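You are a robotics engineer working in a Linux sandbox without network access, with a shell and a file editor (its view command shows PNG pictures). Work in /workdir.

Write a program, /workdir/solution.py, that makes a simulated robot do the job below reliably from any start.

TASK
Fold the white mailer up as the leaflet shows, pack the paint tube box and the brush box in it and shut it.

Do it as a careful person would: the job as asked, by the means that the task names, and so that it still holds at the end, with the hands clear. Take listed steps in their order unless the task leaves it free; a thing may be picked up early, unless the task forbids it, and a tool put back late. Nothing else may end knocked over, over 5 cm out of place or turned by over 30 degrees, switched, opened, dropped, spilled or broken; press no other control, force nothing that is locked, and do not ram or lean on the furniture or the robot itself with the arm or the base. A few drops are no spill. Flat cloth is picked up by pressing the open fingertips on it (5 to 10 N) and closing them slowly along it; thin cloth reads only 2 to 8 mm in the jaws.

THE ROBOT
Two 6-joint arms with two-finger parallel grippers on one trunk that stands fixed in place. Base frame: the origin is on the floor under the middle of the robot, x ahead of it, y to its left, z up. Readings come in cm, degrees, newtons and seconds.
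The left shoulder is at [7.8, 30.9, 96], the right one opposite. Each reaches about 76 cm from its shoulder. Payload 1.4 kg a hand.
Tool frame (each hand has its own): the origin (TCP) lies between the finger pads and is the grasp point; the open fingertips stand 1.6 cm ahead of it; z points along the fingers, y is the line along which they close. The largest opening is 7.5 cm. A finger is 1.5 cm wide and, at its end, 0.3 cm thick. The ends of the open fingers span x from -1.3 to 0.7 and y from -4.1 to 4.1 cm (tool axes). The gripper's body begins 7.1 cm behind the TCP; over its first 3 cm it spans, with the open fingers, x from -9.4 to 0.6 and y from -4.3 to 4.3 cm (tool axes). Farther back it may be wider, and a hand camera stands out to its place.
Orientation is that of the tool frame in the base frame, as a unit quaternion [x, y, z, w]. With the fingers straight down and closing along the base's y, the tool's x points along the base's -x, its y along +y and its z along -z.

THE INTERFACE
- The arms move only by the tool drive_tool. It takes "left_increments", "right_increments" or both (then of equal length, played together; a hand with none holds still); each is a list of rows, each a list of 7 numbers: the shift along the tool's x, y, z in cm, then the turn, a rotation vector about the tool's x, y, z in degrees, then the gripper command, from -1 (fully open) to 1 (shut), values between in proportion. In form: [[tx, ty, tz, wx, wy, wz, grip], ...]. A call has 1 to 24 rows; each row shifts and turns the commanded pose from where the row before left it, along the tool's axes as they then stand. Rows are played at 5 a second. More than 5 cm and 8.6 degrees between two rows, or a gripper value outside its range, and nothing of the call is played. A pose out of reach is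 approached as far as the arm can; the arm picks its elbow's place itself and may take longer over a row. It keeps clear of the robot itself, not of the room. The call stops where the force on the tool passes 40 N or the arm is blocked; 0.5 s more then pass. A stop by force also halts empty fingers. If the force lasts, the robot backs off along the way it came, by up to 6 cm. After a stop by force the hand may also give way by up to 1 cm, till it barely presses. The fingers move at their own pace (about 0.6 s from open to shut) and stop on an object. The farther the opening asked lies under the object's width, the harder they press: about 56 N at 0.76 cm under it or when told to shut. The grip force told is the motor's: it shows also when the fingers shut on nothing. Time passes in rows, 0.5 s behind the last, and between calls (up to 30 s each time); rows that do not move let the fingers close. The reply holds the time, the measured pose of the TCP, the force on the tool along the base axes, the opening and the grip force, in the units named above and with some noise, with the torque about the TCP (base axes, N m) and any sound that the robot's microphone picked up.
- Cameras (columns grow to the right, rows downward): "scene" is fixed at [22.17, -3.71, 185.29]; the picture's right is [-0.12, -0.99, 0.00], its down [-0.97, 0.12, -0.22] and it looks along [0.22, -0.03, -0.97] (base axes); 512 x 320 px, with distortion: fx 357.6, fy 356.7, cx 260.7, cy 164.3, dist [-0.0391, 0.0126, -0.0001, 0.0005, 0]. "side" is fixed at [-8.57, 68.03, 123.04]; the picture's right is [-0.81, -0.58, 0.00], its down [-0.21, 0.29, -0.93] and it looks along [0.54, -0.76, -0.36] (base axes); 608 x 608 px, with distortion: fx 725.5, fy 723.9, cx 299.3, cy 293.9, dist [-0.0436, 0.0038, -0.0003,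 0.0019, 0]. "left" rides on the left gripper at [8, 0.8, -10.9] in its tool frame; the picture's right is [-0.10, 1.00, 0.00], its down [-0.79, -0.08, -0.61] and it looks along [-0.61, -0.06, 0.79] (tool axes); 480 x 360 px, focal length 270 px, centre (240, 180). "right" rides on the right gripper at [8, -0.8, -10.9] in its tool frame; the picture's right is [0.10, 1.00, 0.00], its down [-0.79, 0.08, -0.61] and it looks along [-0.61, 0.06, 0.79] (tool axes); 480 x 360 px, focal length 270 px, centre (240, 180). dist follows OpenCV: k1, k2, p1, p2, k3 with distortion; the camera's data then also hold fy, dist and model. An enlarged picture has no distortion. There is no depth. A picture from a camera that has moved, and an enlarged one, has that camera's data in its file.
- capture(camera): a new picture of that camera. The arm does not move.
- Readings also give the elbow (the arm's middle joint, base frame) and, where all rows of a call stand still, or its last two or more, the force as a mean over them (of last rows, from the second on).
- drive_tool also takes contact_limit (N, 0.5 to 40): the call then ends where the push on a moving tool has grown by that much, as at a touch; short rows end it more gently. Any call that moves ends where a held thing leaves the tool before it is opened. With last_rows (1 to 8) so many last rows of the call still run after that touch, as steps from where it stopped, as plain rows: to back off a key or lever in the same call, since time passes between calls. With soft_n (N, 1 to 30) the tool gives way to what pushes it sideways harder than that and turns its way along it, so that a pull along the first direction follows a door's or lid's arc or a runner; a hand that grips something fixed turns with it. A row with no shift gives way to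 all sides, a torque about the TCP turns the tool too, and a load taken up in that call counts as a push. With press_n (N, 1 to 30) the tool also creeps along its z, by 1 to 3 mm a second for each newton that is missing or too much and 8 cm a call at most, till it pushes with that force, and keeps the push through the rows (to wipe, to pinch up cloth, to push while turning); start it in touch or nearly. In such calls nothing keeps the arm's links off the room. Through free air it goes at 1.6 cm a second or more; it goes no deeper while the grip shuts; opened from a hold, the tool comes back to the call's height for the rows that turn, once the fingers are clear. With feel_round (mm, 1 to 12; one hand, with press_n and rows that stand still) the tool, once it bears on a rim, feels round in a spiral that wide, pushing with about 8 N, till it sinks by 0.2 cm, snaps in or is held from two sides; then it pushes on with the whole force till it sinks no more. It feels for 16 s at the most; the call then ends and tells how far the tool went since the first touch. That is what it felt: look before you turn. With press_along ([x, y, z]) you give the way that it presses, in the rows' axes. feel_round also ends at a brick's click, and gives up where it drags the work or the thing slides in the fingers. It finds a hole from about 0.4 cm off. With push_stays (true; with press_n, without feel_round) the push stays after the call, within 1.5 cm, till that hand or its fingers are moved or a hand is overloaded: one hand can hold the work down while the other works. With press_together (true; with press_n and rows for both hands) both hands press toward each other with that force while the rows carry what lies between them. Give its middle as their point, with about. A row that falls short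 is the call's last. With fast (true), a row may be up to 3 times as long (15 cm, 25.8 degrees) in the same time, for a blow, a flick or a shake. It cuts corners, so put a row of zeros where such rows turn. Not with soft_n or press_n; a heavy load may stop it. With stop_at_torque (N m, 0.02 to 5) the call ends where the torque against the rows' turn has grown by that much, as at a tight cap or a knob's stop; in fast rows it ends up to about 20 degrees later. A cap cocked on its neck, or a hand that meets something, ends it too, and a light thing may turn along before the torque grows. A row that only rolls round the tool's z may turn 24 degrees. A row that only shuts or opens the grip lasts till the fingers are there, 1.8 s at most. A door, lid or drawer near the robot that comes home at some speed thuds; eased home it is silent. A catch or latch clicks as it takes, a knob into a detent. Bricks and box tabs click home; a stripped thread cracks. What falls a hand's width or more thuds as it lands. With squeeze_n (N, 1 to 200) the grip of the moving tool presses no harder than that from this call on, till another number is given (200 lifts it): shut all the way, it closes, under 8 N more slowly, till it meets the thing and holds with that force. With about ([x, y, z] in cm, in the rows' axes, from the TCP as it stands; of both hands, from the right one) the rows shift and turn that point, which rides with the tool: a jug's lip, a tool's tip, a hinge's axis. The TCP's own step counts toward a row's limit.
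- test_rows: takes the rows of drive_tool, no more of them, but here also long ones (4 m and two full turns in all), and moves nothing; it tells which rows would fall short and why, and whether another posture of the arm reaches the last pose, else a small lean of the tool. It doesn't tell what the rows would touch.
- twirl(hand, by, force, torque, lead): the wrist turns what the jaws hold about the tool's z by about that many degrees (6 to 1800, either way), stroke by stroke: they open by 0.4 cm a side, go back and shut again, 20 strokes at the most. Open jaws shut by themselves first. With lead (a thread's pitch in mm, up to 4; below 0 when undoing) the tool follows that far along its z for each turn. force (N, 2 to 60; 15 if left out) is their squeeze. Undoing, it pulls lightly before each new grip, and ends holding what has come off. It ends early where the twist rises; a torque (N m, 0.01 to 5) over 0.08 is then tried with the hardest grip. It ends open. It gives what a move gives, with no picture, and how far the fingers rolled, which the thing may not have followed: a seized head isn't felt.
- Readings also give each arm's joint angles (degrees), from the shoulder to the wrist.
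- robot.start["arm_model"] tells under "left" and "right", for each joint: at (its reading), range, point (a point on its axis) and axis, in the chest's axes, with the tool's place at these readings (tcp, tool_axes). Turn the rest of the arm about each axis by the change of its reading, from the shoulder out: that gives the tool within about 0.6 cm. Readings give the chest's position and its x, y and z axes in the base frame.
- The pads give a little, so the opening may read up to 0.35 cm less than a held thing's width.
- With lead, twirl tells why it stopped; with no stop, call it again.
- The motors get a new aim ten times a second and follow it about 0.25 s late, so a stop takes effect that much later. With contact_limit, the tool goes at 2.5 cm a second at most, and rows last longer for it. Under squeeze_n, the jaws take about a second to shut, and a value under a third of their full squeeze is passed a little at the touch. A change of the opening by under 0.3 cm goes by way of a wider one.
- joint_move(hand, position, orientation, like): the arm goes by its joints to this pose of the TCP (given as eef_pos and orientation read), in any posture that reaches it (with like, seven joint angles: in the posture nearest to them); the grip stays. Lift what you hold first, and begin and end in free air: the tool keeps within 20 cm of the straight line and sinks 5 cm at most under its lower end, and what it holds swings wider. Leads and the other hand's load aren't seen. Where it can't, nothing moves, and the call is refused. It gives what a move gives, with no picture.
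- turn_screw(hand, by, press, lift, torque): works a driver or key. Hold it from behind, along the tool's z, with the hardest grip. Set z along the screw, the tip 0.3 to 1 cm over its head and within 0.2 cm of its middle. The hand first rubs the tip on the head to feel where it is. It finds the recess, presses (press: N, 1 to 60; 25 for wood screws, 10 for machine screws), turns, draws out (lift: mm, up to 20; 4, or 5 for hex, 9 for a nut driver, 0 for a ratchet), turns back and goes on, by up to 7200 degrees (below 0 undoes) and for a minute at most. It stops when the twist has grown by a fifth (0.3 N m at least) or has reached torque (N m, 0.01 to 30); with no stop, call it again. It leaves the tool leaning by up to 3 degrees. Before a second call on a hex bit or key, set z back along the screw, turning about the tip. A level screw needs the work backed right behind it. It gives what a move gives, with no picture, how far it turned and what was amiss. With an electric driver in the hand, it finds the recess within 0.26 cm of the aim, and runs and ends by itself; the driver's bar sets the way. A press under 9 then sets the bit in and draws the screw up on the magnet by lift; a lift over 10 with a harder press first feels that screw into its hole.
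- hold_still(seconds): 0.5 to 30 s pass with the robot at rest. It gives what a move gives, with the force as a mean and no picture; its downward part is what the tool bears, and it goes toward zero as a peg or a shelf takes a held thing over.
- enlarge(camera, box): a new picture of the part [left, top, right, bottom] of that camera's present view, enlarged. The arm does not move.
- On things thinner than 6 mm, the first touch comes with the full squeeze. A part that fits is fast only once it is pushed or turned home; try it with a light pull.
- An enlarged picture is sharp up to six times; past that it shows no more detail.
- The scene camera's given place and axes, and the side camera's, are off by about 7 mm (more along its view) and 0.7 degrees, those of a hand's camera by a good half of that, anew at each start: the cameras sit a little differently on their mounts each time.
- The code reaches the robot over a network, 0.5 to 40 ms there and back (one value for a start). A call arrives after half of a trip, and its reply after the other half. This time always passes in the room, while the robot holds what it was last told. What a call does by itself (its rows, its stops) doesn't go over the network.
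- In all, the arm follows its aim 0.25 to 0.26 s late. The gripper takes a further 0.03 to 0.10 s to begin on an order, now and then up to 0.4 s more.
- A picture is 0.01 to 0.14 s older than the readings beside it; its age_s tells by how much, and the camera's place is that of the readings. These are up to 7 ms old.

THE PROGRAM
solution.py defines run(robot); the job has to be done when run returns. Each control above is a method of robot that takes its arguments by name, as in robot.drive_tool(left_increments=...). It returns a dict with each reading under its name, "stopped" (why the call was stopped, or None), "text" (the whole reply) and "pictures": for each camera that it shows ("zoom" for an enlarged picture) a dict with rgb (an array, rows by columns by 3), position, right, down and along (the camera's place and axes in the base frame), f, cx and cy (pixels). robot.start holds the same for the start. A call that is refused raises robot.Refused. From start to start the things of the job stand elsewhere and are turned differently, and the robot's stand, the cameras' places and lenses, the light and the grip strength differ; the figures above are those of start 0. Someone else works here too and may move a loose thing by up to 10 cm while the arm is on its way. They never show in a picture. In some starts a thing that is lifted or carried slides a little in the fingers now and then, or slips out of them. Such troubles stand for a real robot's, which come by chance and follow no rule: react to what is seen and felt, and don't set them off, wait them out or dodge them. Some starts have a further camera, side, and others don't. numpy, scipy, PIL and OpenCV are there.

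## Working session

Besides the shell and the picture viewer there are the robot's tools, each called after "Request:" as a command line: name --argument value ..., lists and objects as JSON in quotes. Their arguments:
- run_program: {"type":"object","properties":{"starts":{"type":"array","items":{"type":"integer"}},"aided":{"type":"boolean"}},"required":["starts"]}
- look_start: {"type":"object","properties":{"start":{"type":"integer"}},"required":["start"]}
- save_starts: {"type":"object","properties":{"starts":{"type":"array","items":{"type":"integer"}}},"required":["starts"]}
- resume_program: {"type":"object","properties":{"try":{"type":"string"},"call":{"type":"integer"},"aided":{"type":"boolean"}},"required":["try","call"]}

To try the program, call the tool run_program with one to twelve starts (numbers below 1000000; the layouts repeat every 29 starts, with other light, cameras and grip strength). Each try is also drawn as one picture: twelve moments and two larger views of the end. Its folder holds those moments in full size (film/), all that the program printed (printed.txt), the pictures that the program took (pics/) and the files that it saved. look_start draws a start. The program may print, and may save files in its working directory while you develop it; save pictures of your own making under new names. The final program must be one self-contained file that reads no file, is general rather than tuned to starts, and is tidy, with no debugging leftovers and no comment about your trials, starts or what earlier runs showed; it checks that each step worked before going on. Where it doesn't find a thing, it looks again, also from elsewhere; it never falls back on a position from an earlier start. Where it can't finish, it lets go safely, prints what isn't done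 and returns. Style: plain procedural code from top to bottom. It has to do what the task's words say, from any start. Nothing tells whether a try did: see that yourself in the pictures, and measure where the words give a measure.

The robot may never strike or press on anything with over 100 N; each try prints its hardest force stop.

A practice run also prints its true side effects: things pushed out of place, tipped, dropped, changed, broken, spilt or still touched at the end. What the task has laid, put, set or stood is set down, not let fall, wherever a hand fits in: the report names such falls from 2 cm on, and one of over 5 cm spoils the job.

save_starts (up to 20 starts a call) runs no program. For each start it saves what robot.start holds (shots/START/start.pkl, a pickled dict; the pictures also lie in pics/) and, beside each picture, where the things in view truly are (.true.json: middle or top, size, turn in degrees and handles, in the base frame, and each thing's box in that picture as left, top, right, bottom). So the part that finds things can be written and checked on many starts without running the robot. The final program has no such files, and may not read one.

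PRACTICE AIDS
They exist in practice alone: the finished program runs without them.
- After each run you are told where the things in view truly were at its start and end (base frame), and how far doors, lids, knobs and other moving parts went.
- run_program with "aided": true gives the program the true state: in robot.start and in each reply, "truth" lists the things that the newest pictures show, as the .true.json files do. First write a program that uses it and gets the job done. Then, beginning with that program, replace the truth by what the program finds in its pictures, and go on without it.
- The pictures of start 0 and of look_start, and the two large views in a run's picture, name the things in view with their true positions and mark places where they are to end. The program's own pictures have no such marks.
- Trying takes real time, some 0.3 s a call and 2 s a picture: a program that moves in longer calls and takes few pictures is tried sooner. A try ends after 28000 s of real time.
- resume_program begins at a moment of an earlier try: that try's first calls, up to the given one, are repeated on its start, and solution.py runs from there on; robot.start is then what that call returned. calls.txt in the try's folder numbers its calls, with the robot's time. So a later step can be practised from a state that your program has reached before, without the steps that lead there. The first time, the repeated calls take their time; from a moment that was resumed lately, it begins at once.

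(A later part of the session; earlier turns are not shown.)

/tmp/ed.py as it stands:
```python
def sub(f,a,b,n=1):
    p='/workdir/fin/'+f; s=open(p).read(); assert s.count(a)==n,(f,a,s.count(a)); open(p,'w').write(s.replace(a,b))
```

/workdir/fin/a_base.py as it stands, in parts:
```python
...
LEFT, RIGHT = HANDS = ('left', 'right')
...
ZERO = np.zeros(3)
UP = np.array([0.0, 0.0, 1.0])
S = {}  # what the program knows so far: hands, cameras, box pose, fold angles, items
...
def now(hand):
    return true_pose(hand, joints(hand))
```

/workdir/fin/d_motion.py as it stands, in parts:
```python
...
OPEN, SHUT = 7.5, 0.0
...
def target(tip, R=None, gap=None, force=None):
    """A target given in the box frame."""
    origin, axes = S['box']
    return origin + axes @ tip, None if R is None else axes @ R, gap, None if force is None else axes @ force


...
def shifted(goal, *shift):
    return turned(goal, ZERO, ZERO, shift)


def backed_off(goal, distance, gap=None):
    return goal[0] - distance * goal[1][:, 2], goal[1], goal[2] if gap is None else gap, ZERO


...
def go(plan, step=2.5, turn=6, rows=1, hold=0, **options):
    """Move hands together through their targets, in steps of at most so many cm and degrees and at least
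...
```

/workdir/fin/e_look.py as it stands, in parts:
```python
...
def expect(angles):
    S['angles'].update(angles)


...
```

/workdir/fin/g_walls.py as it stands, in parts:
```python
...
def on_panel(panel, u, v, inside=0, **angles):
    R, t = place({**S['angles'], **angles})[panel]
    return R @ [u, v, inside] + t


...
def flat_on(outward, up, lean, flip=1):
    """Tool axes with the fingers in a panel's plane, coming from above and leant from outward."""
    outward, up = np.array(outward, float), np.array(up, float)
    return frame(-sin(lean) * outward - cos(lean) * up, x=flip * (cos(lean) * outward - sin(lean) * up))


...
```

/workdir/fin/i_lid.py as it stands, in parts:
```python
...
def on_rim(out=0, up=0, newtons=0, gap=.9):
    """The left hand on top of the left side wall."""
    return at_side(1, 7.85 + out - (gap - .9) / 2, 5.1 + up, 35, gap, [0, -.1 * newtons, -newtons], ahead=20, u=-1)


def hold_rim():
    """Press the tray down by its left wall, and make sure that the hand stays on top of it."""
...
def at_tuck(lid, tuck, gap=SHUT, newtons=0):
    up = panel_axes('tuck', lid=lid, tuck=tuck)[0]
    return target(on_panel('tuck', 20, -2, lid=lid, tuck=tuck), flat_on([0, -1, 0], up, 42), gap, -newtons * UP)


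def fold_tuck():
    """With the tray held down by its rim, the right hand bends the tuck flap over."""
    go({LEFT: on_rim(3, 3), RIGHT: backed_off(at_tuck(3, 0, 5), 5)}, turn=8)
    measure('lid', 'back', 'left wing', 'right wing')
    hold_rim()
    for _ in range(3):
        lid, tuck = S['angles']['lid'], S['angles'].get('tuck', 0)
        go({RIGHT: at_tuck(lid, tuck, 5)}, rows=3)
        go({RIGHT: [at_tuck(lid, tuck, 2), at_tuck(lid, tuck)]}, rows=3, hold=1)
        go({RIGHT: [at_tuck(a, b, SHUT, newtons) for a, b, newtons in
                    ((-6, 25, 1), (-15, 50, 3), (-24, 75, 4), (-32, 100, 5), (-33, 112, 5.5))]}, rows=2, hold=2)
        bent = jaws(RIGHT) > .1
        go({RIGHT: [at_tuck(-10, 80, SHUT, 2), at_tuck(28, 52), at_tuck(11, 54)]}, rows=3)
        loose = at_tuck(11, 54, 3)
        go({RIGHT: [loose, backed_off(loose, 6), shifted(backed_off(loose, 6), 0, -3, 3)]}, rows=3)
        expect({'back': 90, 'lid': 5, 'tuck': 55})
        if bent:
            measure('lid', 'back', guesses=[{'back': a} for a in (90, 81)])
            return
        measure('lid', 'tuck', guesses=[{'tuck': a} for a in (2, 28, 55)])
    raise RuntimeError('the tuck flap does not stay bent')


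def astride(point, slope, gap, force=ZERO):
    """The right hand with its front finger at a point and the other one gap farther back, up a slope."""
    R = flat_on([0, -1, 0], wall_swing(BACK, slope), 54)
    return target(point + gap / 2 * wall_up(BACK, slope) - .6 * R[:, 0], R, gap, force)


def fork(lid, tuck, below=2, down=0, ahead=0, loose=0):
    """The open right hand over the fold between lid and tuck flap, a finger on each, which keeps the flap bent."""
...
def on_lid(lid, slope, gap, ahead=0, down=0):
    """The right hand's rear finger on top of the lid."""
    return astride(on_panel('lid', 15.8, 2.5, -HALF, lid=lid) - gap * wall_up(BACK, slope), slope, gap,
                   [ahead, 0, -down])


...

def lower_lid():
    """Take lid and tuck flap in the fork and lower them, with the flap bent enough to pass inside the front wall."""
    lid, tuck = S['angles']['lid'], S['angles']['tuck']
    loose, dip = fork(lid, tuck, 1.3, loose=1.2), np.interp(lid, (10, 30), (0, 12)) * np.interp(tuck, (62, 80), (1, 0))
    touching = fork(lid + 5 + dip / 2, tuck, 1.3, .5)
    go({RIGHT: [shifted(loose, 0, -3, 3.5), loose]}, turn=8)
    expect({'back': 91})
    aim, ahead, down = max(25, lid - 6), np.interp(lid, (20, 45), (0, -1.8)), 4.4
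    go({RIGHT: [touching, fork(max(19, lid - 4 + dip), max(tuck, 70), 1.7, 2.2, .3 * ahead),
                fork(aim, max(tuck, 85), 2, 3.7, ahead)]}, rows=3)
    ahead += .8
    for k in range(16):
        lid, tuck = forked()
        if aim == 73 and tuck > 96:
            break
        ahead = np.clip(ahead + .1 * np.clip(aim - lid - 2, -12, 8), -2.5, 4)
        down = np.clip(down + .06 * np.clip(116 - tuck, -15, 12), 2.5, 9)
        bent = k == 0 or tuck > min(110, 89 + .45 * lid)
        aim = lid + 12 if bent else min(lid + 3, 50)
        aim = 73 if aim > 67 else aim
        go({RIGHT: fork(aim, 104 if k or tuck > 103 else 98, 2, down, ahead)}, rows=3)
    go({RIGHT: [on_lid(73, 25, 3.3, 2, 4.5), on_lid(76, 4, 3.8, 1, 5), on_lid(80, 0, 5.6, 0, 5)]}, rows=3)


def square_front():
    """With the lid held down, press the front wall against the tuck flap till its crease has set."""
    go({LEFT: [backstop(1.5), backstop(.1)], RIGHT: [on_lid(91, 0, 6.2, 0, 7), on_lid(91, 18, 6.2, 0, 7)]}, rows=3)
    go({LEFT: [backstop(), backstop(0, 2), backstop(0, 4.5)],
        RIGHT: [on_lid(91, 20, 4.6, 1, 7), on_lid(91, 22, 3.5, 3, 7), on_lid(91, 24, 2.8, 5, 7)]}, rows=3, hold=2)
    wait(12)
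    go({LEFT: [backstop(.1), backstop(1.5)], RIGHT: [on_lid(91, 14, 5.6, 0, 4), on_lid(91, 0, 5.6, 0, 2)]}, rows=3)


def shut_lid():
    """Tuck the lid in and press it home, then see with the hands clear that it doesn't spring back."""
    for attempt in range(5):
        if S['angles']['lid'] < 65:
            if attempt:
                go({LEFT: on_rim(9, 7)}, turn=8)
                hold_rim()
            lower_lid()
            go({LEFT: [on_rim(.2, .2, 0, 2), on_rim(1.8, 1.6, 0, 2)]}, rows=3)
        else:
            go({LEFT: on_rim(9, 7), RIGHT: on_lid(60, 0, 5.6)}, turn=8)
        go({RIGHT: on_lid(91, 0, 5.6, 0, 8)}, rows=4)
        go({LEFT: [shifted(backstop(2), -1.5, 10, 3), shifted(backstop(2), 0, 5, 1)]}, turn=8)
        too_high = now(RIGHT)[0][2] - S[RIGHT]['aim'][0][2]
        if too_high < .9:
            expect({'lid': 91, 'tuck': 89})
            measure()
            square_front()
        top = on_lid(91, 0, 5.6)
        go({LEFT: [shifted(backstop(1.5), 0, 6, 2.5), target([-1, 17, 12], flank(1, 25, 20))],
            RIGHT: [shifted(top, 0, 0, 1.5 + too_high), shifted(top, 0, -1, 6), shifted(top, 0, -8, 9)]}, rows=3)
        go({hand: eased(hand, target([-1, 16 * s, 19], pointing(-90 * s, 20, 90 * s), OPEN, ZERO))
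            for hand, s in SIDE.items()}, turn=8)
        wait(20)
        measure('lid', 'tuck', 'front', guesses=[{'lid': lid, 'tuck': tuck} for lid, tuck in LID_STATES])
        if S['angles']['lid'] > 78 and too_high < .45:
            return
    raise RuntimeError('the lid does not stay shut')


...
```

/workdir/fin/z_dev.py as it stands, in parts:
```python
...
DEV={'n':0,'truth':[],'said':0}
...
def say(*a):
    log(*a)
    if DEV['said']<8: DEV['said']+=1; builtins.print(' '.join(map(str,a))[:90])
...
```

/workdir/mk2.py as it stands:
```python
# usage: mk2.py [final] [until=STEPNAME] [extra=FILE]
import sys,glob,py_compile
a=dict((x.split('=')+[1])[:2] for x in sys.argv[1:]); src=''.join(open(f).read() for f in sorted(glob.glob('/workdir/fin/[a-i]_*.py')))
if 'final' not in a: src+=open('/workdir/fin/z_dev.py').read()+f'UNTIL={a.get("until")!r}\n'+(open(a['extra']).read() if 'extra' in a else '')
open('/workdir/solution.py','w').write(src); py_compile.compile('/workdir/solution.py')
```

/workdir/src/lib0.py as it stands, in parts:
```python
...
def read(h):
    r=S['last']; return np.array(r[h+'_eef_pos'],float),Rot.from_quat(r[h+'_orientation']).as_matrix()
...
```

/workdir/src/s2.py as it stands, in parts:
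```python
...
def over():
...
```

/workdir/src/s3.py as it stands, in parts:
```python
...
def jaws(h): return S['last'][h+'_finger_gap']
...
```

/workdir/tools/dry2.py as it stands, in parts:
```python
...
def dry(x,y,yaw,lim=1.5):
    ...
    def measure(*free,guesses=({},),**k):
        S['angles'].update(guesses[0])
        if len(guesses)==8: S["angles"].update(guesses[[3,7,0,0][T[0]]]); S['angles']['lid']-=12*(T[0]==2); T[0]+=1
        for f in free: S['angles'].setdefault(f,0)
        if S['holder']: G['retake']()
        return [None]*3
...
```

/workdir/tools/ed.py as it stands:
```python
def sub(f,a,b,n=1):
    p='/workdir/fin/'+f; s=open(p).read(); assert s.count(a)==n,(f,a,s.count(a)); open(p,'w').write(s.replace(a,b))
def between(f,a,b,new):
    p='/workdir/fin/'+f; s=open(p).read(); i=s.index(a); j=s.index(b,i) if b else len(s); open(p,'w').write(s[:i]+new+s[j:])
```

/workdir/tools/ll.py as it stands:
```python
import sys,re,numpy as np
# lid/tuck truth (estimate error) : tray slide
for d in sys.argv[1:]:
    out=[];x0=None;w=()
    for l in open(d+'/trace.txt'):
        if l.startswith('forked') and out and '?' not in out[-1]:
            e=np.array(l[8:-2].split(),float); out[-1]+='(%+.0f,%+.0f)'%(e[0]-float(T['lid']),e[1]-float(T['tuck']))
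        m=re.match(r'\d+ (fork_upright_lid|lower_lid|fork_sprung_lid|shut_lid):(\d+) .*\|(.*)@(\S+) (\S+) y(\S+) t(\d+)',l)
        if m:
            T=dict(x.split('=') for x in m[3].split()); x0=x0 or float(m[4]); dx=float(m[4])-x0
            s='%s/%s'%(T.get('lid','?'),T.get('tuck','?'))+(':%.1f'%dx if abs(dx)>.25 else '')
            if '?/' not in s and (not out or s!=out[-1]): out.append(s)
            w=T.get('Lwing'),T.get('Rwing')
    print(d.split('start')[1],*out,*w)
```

```bash
cd /workdir; cp -r fin bak/fin079; python3 tools/ll.py runs/079_* | cut -c1-420; for s in 149; do grep -A16 "FORCED" runs/079_start$s/trace.txt >/dev/null; sed -n '/FORCED/,$p' runs/079_start$s/trace.txt | sed -E 's/ (Lbe|Lfe|Rbe|Rfe|Lin|Rin|Lout|Rout|Ltop|Rtop|Lwing|Rwing|back)=[0-9-]+//g; s/ l \[.*\] g[0-9.]+ r / r /' | cut -c1-170 | sed -n '12,34p'; done
```

```text
118 15/99(+2,-5) 25/104(+2,-4) 28/115(+2,-4) 38/119(+1,-5) 48/121(+0,-6) 59/122(+0,-5) 72/124(-2,-4) 80/95 86/92 92/88 93 92
145 5/54 82/51 82/50 84/36 84/34 51/50 57/52(-33,+68) 60/52(-30,+76) 66/52(-28,+75) 72/52(-26,+71) 82/52(-28,+71) 85/50(-28,+74) 86/47(-30,+78) 86/46 86/45 86/43 52/50 57/52(-33,+68) 60/52(-30,+75) 68/52(-28,+75) 73/52(-28,+73) 79/52(-27,+70) 85/51(-26,+69) 86/46(-30,+78) 86/46 86/45 86/43 52/50 56/52(-33,+69) 59/52(-28,+74) 66/52(-27,+75) 71/52(-27,+73) 78/52(-26,+70) 85/52(-26,+69) 86/46(-29,+79) 86/47 86/46 86/43 
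146 18/95(-0,+0) 29/102(+0,+1) 41/108(-1,+2) 52/112(-1,+2) 63/113(-1,+2) 70/117(-2,+2) 92/88 92/87 93 93
147 49/52 36/54:-0.4 23/60:-1.5 24/59:-1.5 20/56:-5.3 39/56:-5.3(-18,+39) 60/56:-5.3(-16,+36) 79/56:-2.8(-27,+73) 83/43:-2.5(-33,+84) 83/42:-2.5(-33,+86) 84/40:-2.4(-33,+87) 84/38:-2.4(-30,+84) 86/31:-2.4(-30,+90) 91/4:-2.4(-31,+120) 85/29:-2.4 85/28:-2.4 87/13:-2.4 87/12:-2.4 52/38:-2.0(-31,+85) 55/38:-2.0(-27,+91) 60/38:-2.0(-27,+89) 67/38:-2.0(-25,+84) 77/38:-2.0(-25,+84) 84/38:-2.0(-27,+84) 86/35:-2.0(-30,+93) 86
148 3/56 47/47 45/51 25/54:-0.6 26/54:-0.6 20/54:-5.4 25/57:-5.0 44/57:-5.0(-20,+47) 63/57:-5.0(-19,+51) 65/56:-5.0(-28,+70) 67/56:-5.0(-28,+73) 69/56:-5.0(-26,+72) 76/56:-5.0(-24,+69) 84/45:-5.0(-24,+76) 84/38:-5.0(-26,+85) 84/46:-5.0 84/45:-5.0 84/40:-5.0 85/38:-5.0 51/52:-4.9 57/54:-4.9 58/56:-4.9(-32,+68) 60/56:-4.9(-29,+71) 66/56:-4.9(-27,+70) 71/56:-4.9(-26,+66) 79/56:-4.9(-23,+64) 85/49:-4.9(-26,+74) 85/50:-4.
149 80/56 81/56 84/41 84/39 51/53 54/54(-30,+66) 56/54(-27,+72) 63/54(-25,+71) 71/54(-25,+69) 78/54(-24,+68) 85/54(-26,+68) 85/50(-27,+74) 85/49 86/48 86/46 52/53 54/54(-30,+64) 59/54(-27,+72) 64/54(-26,+71) 70/54(-26,+69) 78/54(-25,+65) 85/54(-25,+64) 85/48(-26,+74) 85/49 86/48 86/46 52/53:0.3 54/54:0.3(-30,+64) 58/54:0.3(-25,+72) 63/54:0.3(-26,+70) 69/54:0.3(-25,+68) 76/54:0.3(-24,+66) 85/54:0.3(-25,+65) 85/49:0.3(
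150 18/96(-4,+5) 23/101(+1,+2) 37/107(-1,+6) 48/108(+0,+6) 60/109(+1,+5) 70/113:0.5(-2,+10) 92/88:0.5 92/88:0.3 92 93
151 15/103(+2,-8) 25/110(+2,-8) 35/119(+2,-7) 42/124(+2,-7) 50/124(+2,-6) 59/124(+1,-7) 68/125(+0,-8) 77/98 83/95 92/88 92/87 93 93
152 16/100(+1,-2) 26/105(-1,-0) 38/110(-1,+0) 49/111(-1,+1) 61/111(-2,+3) 70/118(-4,+3) 92/88 92/87 93 93
154 4/54 16/96(+0,+1) 26/101(+1,+4) 37/109(+0,+6) 44/115(+1,+5) 50/119(+1,+5) 55/121(+2,+3) 66/120(+2,+2) 71/98 72/98 92/88 93 94
155 2/55 17/96(-1,-2) 27/100(-2,+1) 41/106(-3,+2) 52/108(-3,+4) 64/108:0.3(-4,+8) 68/111:1.3(-8,+18) 92/88:1.3 92/87:1.1 93 94
161 17/99(+2,+1) 25/107(+2,+1) 33/123(+2,+1) 38/128(+4,-4) 42/124(+4,-3) 48/124:-0.3(+4,-6) 59/125:-0.4(+4,-8) 69/128:-0.4(+4,-8) 92/88:-0.4 92/87:-0.3 94 93
326 shut_lid:21 r [ -1.2 -16.1  19.1] e[-0.2 -0.1  0.1] F[-2  0 -1] g7.50 | tuck=53 @38.9 5.9 y-8 t0
# 330 shut_lid:24 sc 304/0 moved [ 0.1 -0.4] e [0.1 0.1] 0.4 lid 53(?) tuck 53(53) front 92(?) | tuck=53 @38.9 5.9 y-8 t0
331 shut_lid:5 r [ -2.4 -15.6  19.1] e[-0.1 -0.1  0.1] F[-1 -1  0] g7.50 | lid=51 tuck=53 @38.9 5.9 y-8 t0
332 bears:1 r [ -2.4 -15.6  19.1] e[-0.1 -0.1  0.1] F[-1  0 -1] g7.50 | front=92 lid=51 tuck=53 @38.9 5.9 y-8 t0
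333 bears:1 r [ -2.4 -15.6  19.1] e[-0.1 -0.1  0.1] F[0 0 0] g7.50 | front=92 lid=51 tuck=53 @38.9 5.9 y-8 t0
334 lower_lid:5 r [-3.6  3.2 11. ] e[-0.4 -0.2  0. ] F[ 0 -1  1] g4.91 | front=92 lid=51 tuck=53 @38.9 5.9 y-8 t0
335 lower_lid:8 r [ 0.1  3.  10.5] e[ 2.4 -0.4  0.8] F[-1 -1  1] g3.75 | front=92 lid=54 tuck=54 @38.9 5.9 y-8 t0
forked [ 23.5 119.9]
336 lower_lid:20 r [ 0.   2.4 10. ] e[ 1.2 -1.  -0.5] F[ 0 -1  0] g3.25 | front=92 lid=56 tuck=54 @38.9 5.9 y-8 t0
forked [ 28.8 126.5]
337 lower_lid:20 r [-0.7  2.3  9.4] e[ 0.9 -1.1 -0.7] F[1 1 0] g3.25 | front=92 lid=63 tuck=54 @38.9 5.9 y-8 t0
forked [ 38.  124.9]
338 lower_lid:20 r [-1.3  2.4  8.8] e[ 1.  -1.  -0.3] F[ 0 -1  2] g3.24 | front=92 lid=71 tuck=54 @38.9 5.9 y-8 t0
forked [ 45.8 123. ]
339 lower_lid:20 r [-1.8  2.4  8. ] e[ 1.  -1.  -0.1] F[ 2 -1  2] g3.24 | front=92 lid=78 tuck=54 @38.9 5.9 y-8 t0
forked [ 53.6 122.5]
340 lower_lid:20 r [-2.2  2.4  7.4] e[ 1.  -1.   0.3] F[1 1 1] g3.24 | front=92 lid=85 tuck=54 @38.9 5.9 y-8 t0
forked [ 59.2 121.9]
341 lower_lid:20 r [-2.3  2.8  7.4] e[ 1.1 -0.6  1.3] F[ 0 -2  4] g3.22 | front=92 lid=85 tuck=50 @38.9 5.9 y-8 t0
forked [ 58.3 123.7]
342 lower_lid:21 r [-4.7  2.1  5.9] e[ 0.1 -0.8 -0.8] F[-1 -1  5] g5.63 | front=92 lid=85 tuck=49 @38.9 5.9 y-8 t0
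343 shut_lid:8 r [-4.9  2.2  5.9] e[ 0.  -0.7 -0.8] F[ 0 -1  3] g5.63 | front=92 lid=85 tuck=49 @38.9 5.9 y-8 t0
344 shut_lid:11 r [-4.6  2.8  5.7] e[ 0.4 -0.1  0.3] F[ 0 -1  8] g5.64 | front=92 lid=86 tuck=48 @38.9 5.9 y-8 t0
```

```bash
cd /workdir; export OMP_NUM_THREADS=1; cat > /tmp/e2.py <<'E'
exec(open('/workdir/tools/ed.py').read())
s=open('/workdir/fin/i_lid.py').read()
a=s.index('def fold_tuck():'); b=s.index('def astride(')
s=s[:a]+'''def bend_tuck():
    for _ in range(3):
        lid, tuck = S['angles']['lid'], S['angles'].get('tuck', 0)
        tuck = min(tuck, 80 - lid)
        go({RIGHT: [backed_off(at_tuck(lid, tuck, 5), 5), at_tuck(lid, tuck, 5)]}, rows=3)
        go({RIGHT: [at_tuck(lid, tuck, 2), at_tuck(lid, tuck)]}, rows=3, hold=1)
        go({RIGHT: [at_tuck(a, max(b, tuck), SHUT, newtons) for a, b, newtons in
                    ((-6, 25, 1), (-15, 50, 3), (-24, 75, 4), (-32, 100, 5), (-33, 112, 5.5))]}, rows=2, hold=2)
        bent = jaws(RIGHT) > .1
        go({RIGHT: [at_tuck(-10, 80, SHUT, 2), at_tuck(28, 52), at_tuck(11, 54)]}, rows=3)
        loose = at_tuck(11, 54, 3)
        go({RIGHT: [loose, backed_off(loose, 6), shifted(backed_off(loose, 6), 0, -3, 3)]}, rows=3)
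        expect({'back': 90, 'lid': max(5, lid), 'tuck': max(55, tuck)})
        if bent:
            measure('lid', 'back', guesses=[{'back': a} for a in (90, 81)])
            return
        measure('lid', 'tuck', guesses=[{'tuck': a} for a in (2, 28, 55)])
    raise RuntimeError('the tuck flap does not stay bent')


def fold_tuck():
    """With the tray held down by its rim, the right hand bends the tuck flap over."""
    go({LEFT: on_rim(3, 3), RIGHT: backed_off(at_tuck(3, 0, 5), 5)}, turn=8)
    measure('lid', 'back', 'left wing', 'right wing')
    hold_rim()
    bend_tuck()


'''+s[b:]
a=s.index("    lid, tuck = S['angles']['lid'], S['angles']['tuck']\n    loose, dip"); b=s.index('    for k in range(16):')
s=s[:a]+'''    lid, tuck = S['angles']['lid'], S['angles']['tuck']
    loose, touching = fork(lid, tuck, 1.3, loose=1.2), fork(lid + 5, tuck, 1.3, .5)
    aim, ahead, down = max(25, lid + S['angles']['back'] - 70), .8, 4.4
    go({RIGHT: [shifted(loose, 0, -3, 3.5), loose]}, turn=8)
    expect({'back': 91})
    go({RIGHT: [touching, fork(aim - 6, max(tuck, 70), 1.7, 2.2), fork(aim, 85, 2, 3.7)]}, rows=3)
'''+s[b:]
s=s.replace('''def square_front():''','''def reopen_lid():
    """Reach under a half-shut lid from the side and bend it back till it stands upright again."""
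    def under_fold(lid, ahead=.7):
        return target(on_panel('lid', 17.8, -5, lid=lid) - [ahead, 0, 1.2])

    entry = target(on_panel('tuck', 21.2, -5, 2), flat_on([0, -1, 0], UP, 54), SHUT, ZERO)
    go({RIGHT: [shifted(entry, 0, -7, 3), shifted(entry, 0, -4, .6), entry]}, turn=8, rows=3)
    go({RIGHT: [under_fold(lid) for lid in np.linspace(S['angles']['lid'], -52, 8)]}, rows=2, hold=8)
    go({RIGHT: [under_fold(-20), under_fold(12, 1.5)]}, rows=4)
    go({RIGHT: backed_off((*now(RIGHT), 5), 9, SHUT)})
    measure('lid', 'back', 'tuck', guesses=[{'back': 87, 'lid': lid, 'tuck': tuck}
                                            for lid, tuck in product((6, 18), (S['angles']['tuck'], 25))])


def square_front():''')
a=s.index("        if S['angles']['lid'] < 65:\n"); b=s.index("            lower_lid()\n")
s=s[:a]+'''        if S['angles']['lid'] < 65:
            if attempt:
                go({LEFT: on_rim(9, 7)}, turn=8)
                hold_rim()
                reopen_lid()
                bend_tuck()
'''+s[b:]
open('/workdir/fin/i_lid.py','w').write(s)
E
python3 /tmp/e2.py; sed -i 's/if len(guesses)==8:/if len(guesses)==8 and "front" in free:/' tools/dry2.py; python3 tools/dry2.py 49,8,-21 28,5,-18; awk 'length>120' fin/[a-i]*.py
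```

```text
(49.0, 8.0, -21.0) first holder r 
    1.4 draw_back:3 r joint [30, 15, 67, 84, 75, -47]
(28.0, 5.0, -18.0) first holder l
```

```bash
cd /workdir; export OMP_NUM_THREADS=1; python3 - <<'E'
exec(open('/workdir/tools/ed.py').read())
sub('i_lid.py',"backed_off((*now(RIGHT), 5), 9, SHUT)","backed_off((*now(RIGHT), SHUT), 9)",1)
E
cat > /tmp/x1.py <<'E'
_ll=lower_lid
def lower_lid():
    if DEV.get('forced'): return _ll()
    DEV['forced']=1; say('FORCED MISS')
    loose=fork(S['angles']['lid'],S['angles']['tuck'],1.3,loose=1.2)
    go({RIGHT: [shifted(loose, 0, -3, 3.5), loose]}, turn=8)
    expect({'back':91})
    go({RIGHT:[on_lid(10,-28,6.5), on_lid(30,-25,6.5), on_lid(55,-15,6.5,0,1), on_lid(80,-5,6,0,4)]},rows=3)
E
python3 mk2.py extra=/tmp/x1.py; sed -n '/FORCED/,$p' runs/079_start148/trace.txt | sed -E 's/ (Lbe|Lfe|Rbe|Rfe|Lin|Rin|Lout|Rout|Ltop|Rtop|Lwing|Rwing)=[0-9-]+//g' | cut -c1-230 | head -12;  sed -n '/FORCED/,$p' runs/079_start149/trace.txt | sed -E 's/ (Lbe|Lfe|Rbe|Rfe|Lin|Rin|Lout|Rout|Ltop|Rtop|Lwing|Rwing)=[0-9-]+//g' | cut -c1-230 | head -5
```

```text
# FORCED MISS
305 shut_lid:7 l [-1.2  8.2  4.8] e[-0.3 -0.1 -0.1] F[-1  1 10] g1.00 r [ 5.1  3.4 15.3] e[-0.3  0.1  0.3] F[-3 -2  0] g4.91 | back=87 front=87 lid=3 tuck=56 @39.3 6.0 y-11 t0
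306 shut_lid:7 l [-1.1  8.2  4.7] e[-0.3 -0.1 -0.1] F[-2  2 11] g0.99 r [-3.3  3.7  9.4] e[1.7 0.9 2.4] F[-3 -9 14] g6.20 | back=92 front=87 lid=47 tuck=47 @39.3 6.0 y-11 t0
307 shut_lid:8 l [-0.9  9.9  6. ] e[ 0.1 -0.  -0.1] F[ 0  0 -1] g1.99 r [-3.1  3.9  9.5] e[1.9 1.  2.5] F[-1 -4  9] g6.12 | back=92 front=87 lid=45 tuck=51 @39.4 6.2 y-11 t0
# 308 shut_lid:11 TEXT ['stopped in row 4 (right hand): the held thing left the tool; the commanded pose is now the measured one']
# 309 shut_lid:11 TEXT ['stopped in row 12 (right hand): the arm was blocked; the commanded pose is now the measured one']
309 shut_lid:11 l [-0.7  9.9  6.5] e[0. 0. 0.] F[0 0 0] g1.99 r [-1.7  5.2  9.9] e[0. 0. 0.] F[0 1 1] g5.61 | back=92 front=87 lid=25 tuck=54 @38.7 7.8 y-11 t0
310 shut_lid:12 l [6.9 9.6 5.3] e[0.  0.  0.1] F[-2 -1  1] g0.00 r [-1.8  5.   9.7] e[-0.1 -0.2 -0.2] F[-1  0  1] g5.61 | back=92 front=87 lid=26 tuck=54 @38.7 7.8 y-11 t0
# 313 shut_lid:16 sc 26/0 moved [-0.8  1.4] e [ 0.2 -0.2] 0.7 | back=92 front=87 lid=26 tuck=54 @38.7 7.8 y-11 t0
# 314 square_front:2 TEXT ['stopped in row 8 (right hand): the arm was blocked; the commanded pose is now the measured one']
# 315 square_front:2 TEXT ['stopped in row 12 (right hand): the arm was blocked; the commanded pose is now the measured one']
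315 square_front:2 l [5.  4.8 4.2] e[0. 0. 0.] F[ 1  0 -1] g0.00 r [-3.6  4.3  7.8] e[0. 0. 0.] F[-1  1  2] g6.25 | back=92 front=87 lid=42 tuck=56 @36.9 9.0 y-11 t0
# FORCED MISS
313 shut_lid:7 l [-1.6  8.2  4.8] e[-0.5 -0.  -0.1] F[0 1 8] g0.92 r [ 5.5  3.3 15.2] e[-0.2 -0.1  0.2] F[-2 -1  0] g4.92 | back=86 front=86 tuck=56 @38.9 6.3 y-12 t0
314 shut_lid:7 l [-1.6  8.2  4.8] e[-0.5 -0.  -0.1] F[-1  1  9] g0.92 r [-4.6  2.6  6.7] e[ 0.4 -0.2 -0.3] F[1 0 2] g6.03 | back=92 front=86 lid=80 tuck=56 @38.9 6.3 y-12 t0
315 shut_lid:8 l [-1.2 10.   6.2] e[-0.2  0.1  0.1] F[-1 -1 -1] g2.00 r [-4.8  2.6  6.7] e[ 0.2 -0.3 -0.3] F[1 0 3] g6.03 | back=92 front=86 lid=81 tuck=56 @38.8 6.2 y-11 t0
316 shut_lid:11 l [-1.2 10.   6.2] e[-0.2  0.1  0.1] F[ 0  0 -1] g2.00 r [-4.4  2.9  5.8] e[0.6 0.1 0.4] F[ 1 -1  8] g5.60 | back=92 front=86 lid=84 tuck=41 @38.8 6.2 y-11 t0
```

```bash
cd /workdir; cat > /tmp/x1.py <<'E'
_ll=lower_lid
def lower_lid():
    if DEV.get('forced'): return _ll()
    DEV['forced']=1; say('FORCED MISS')
    p=lambda a: astride(on_panel('lid',16.5,3,-.5,lid=a),-15,0)
    go({RIGHT: [shifted(p(-8), 0, -3, 6.5), p(-8)]}, turn=8)
    expect({'back':91})
    go({RIGHT:[p(a) for a in (15,35,55,78)]},rows=3)
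    go({RIGHT: [on_lid(76, 4, 3.8, 1, 5), on_lid(80, 0, 5.6, 0, 5)]}, rows=3)
E
python3 mk2.py extra=/tmp/x1.py
```

```text
(no output)
```

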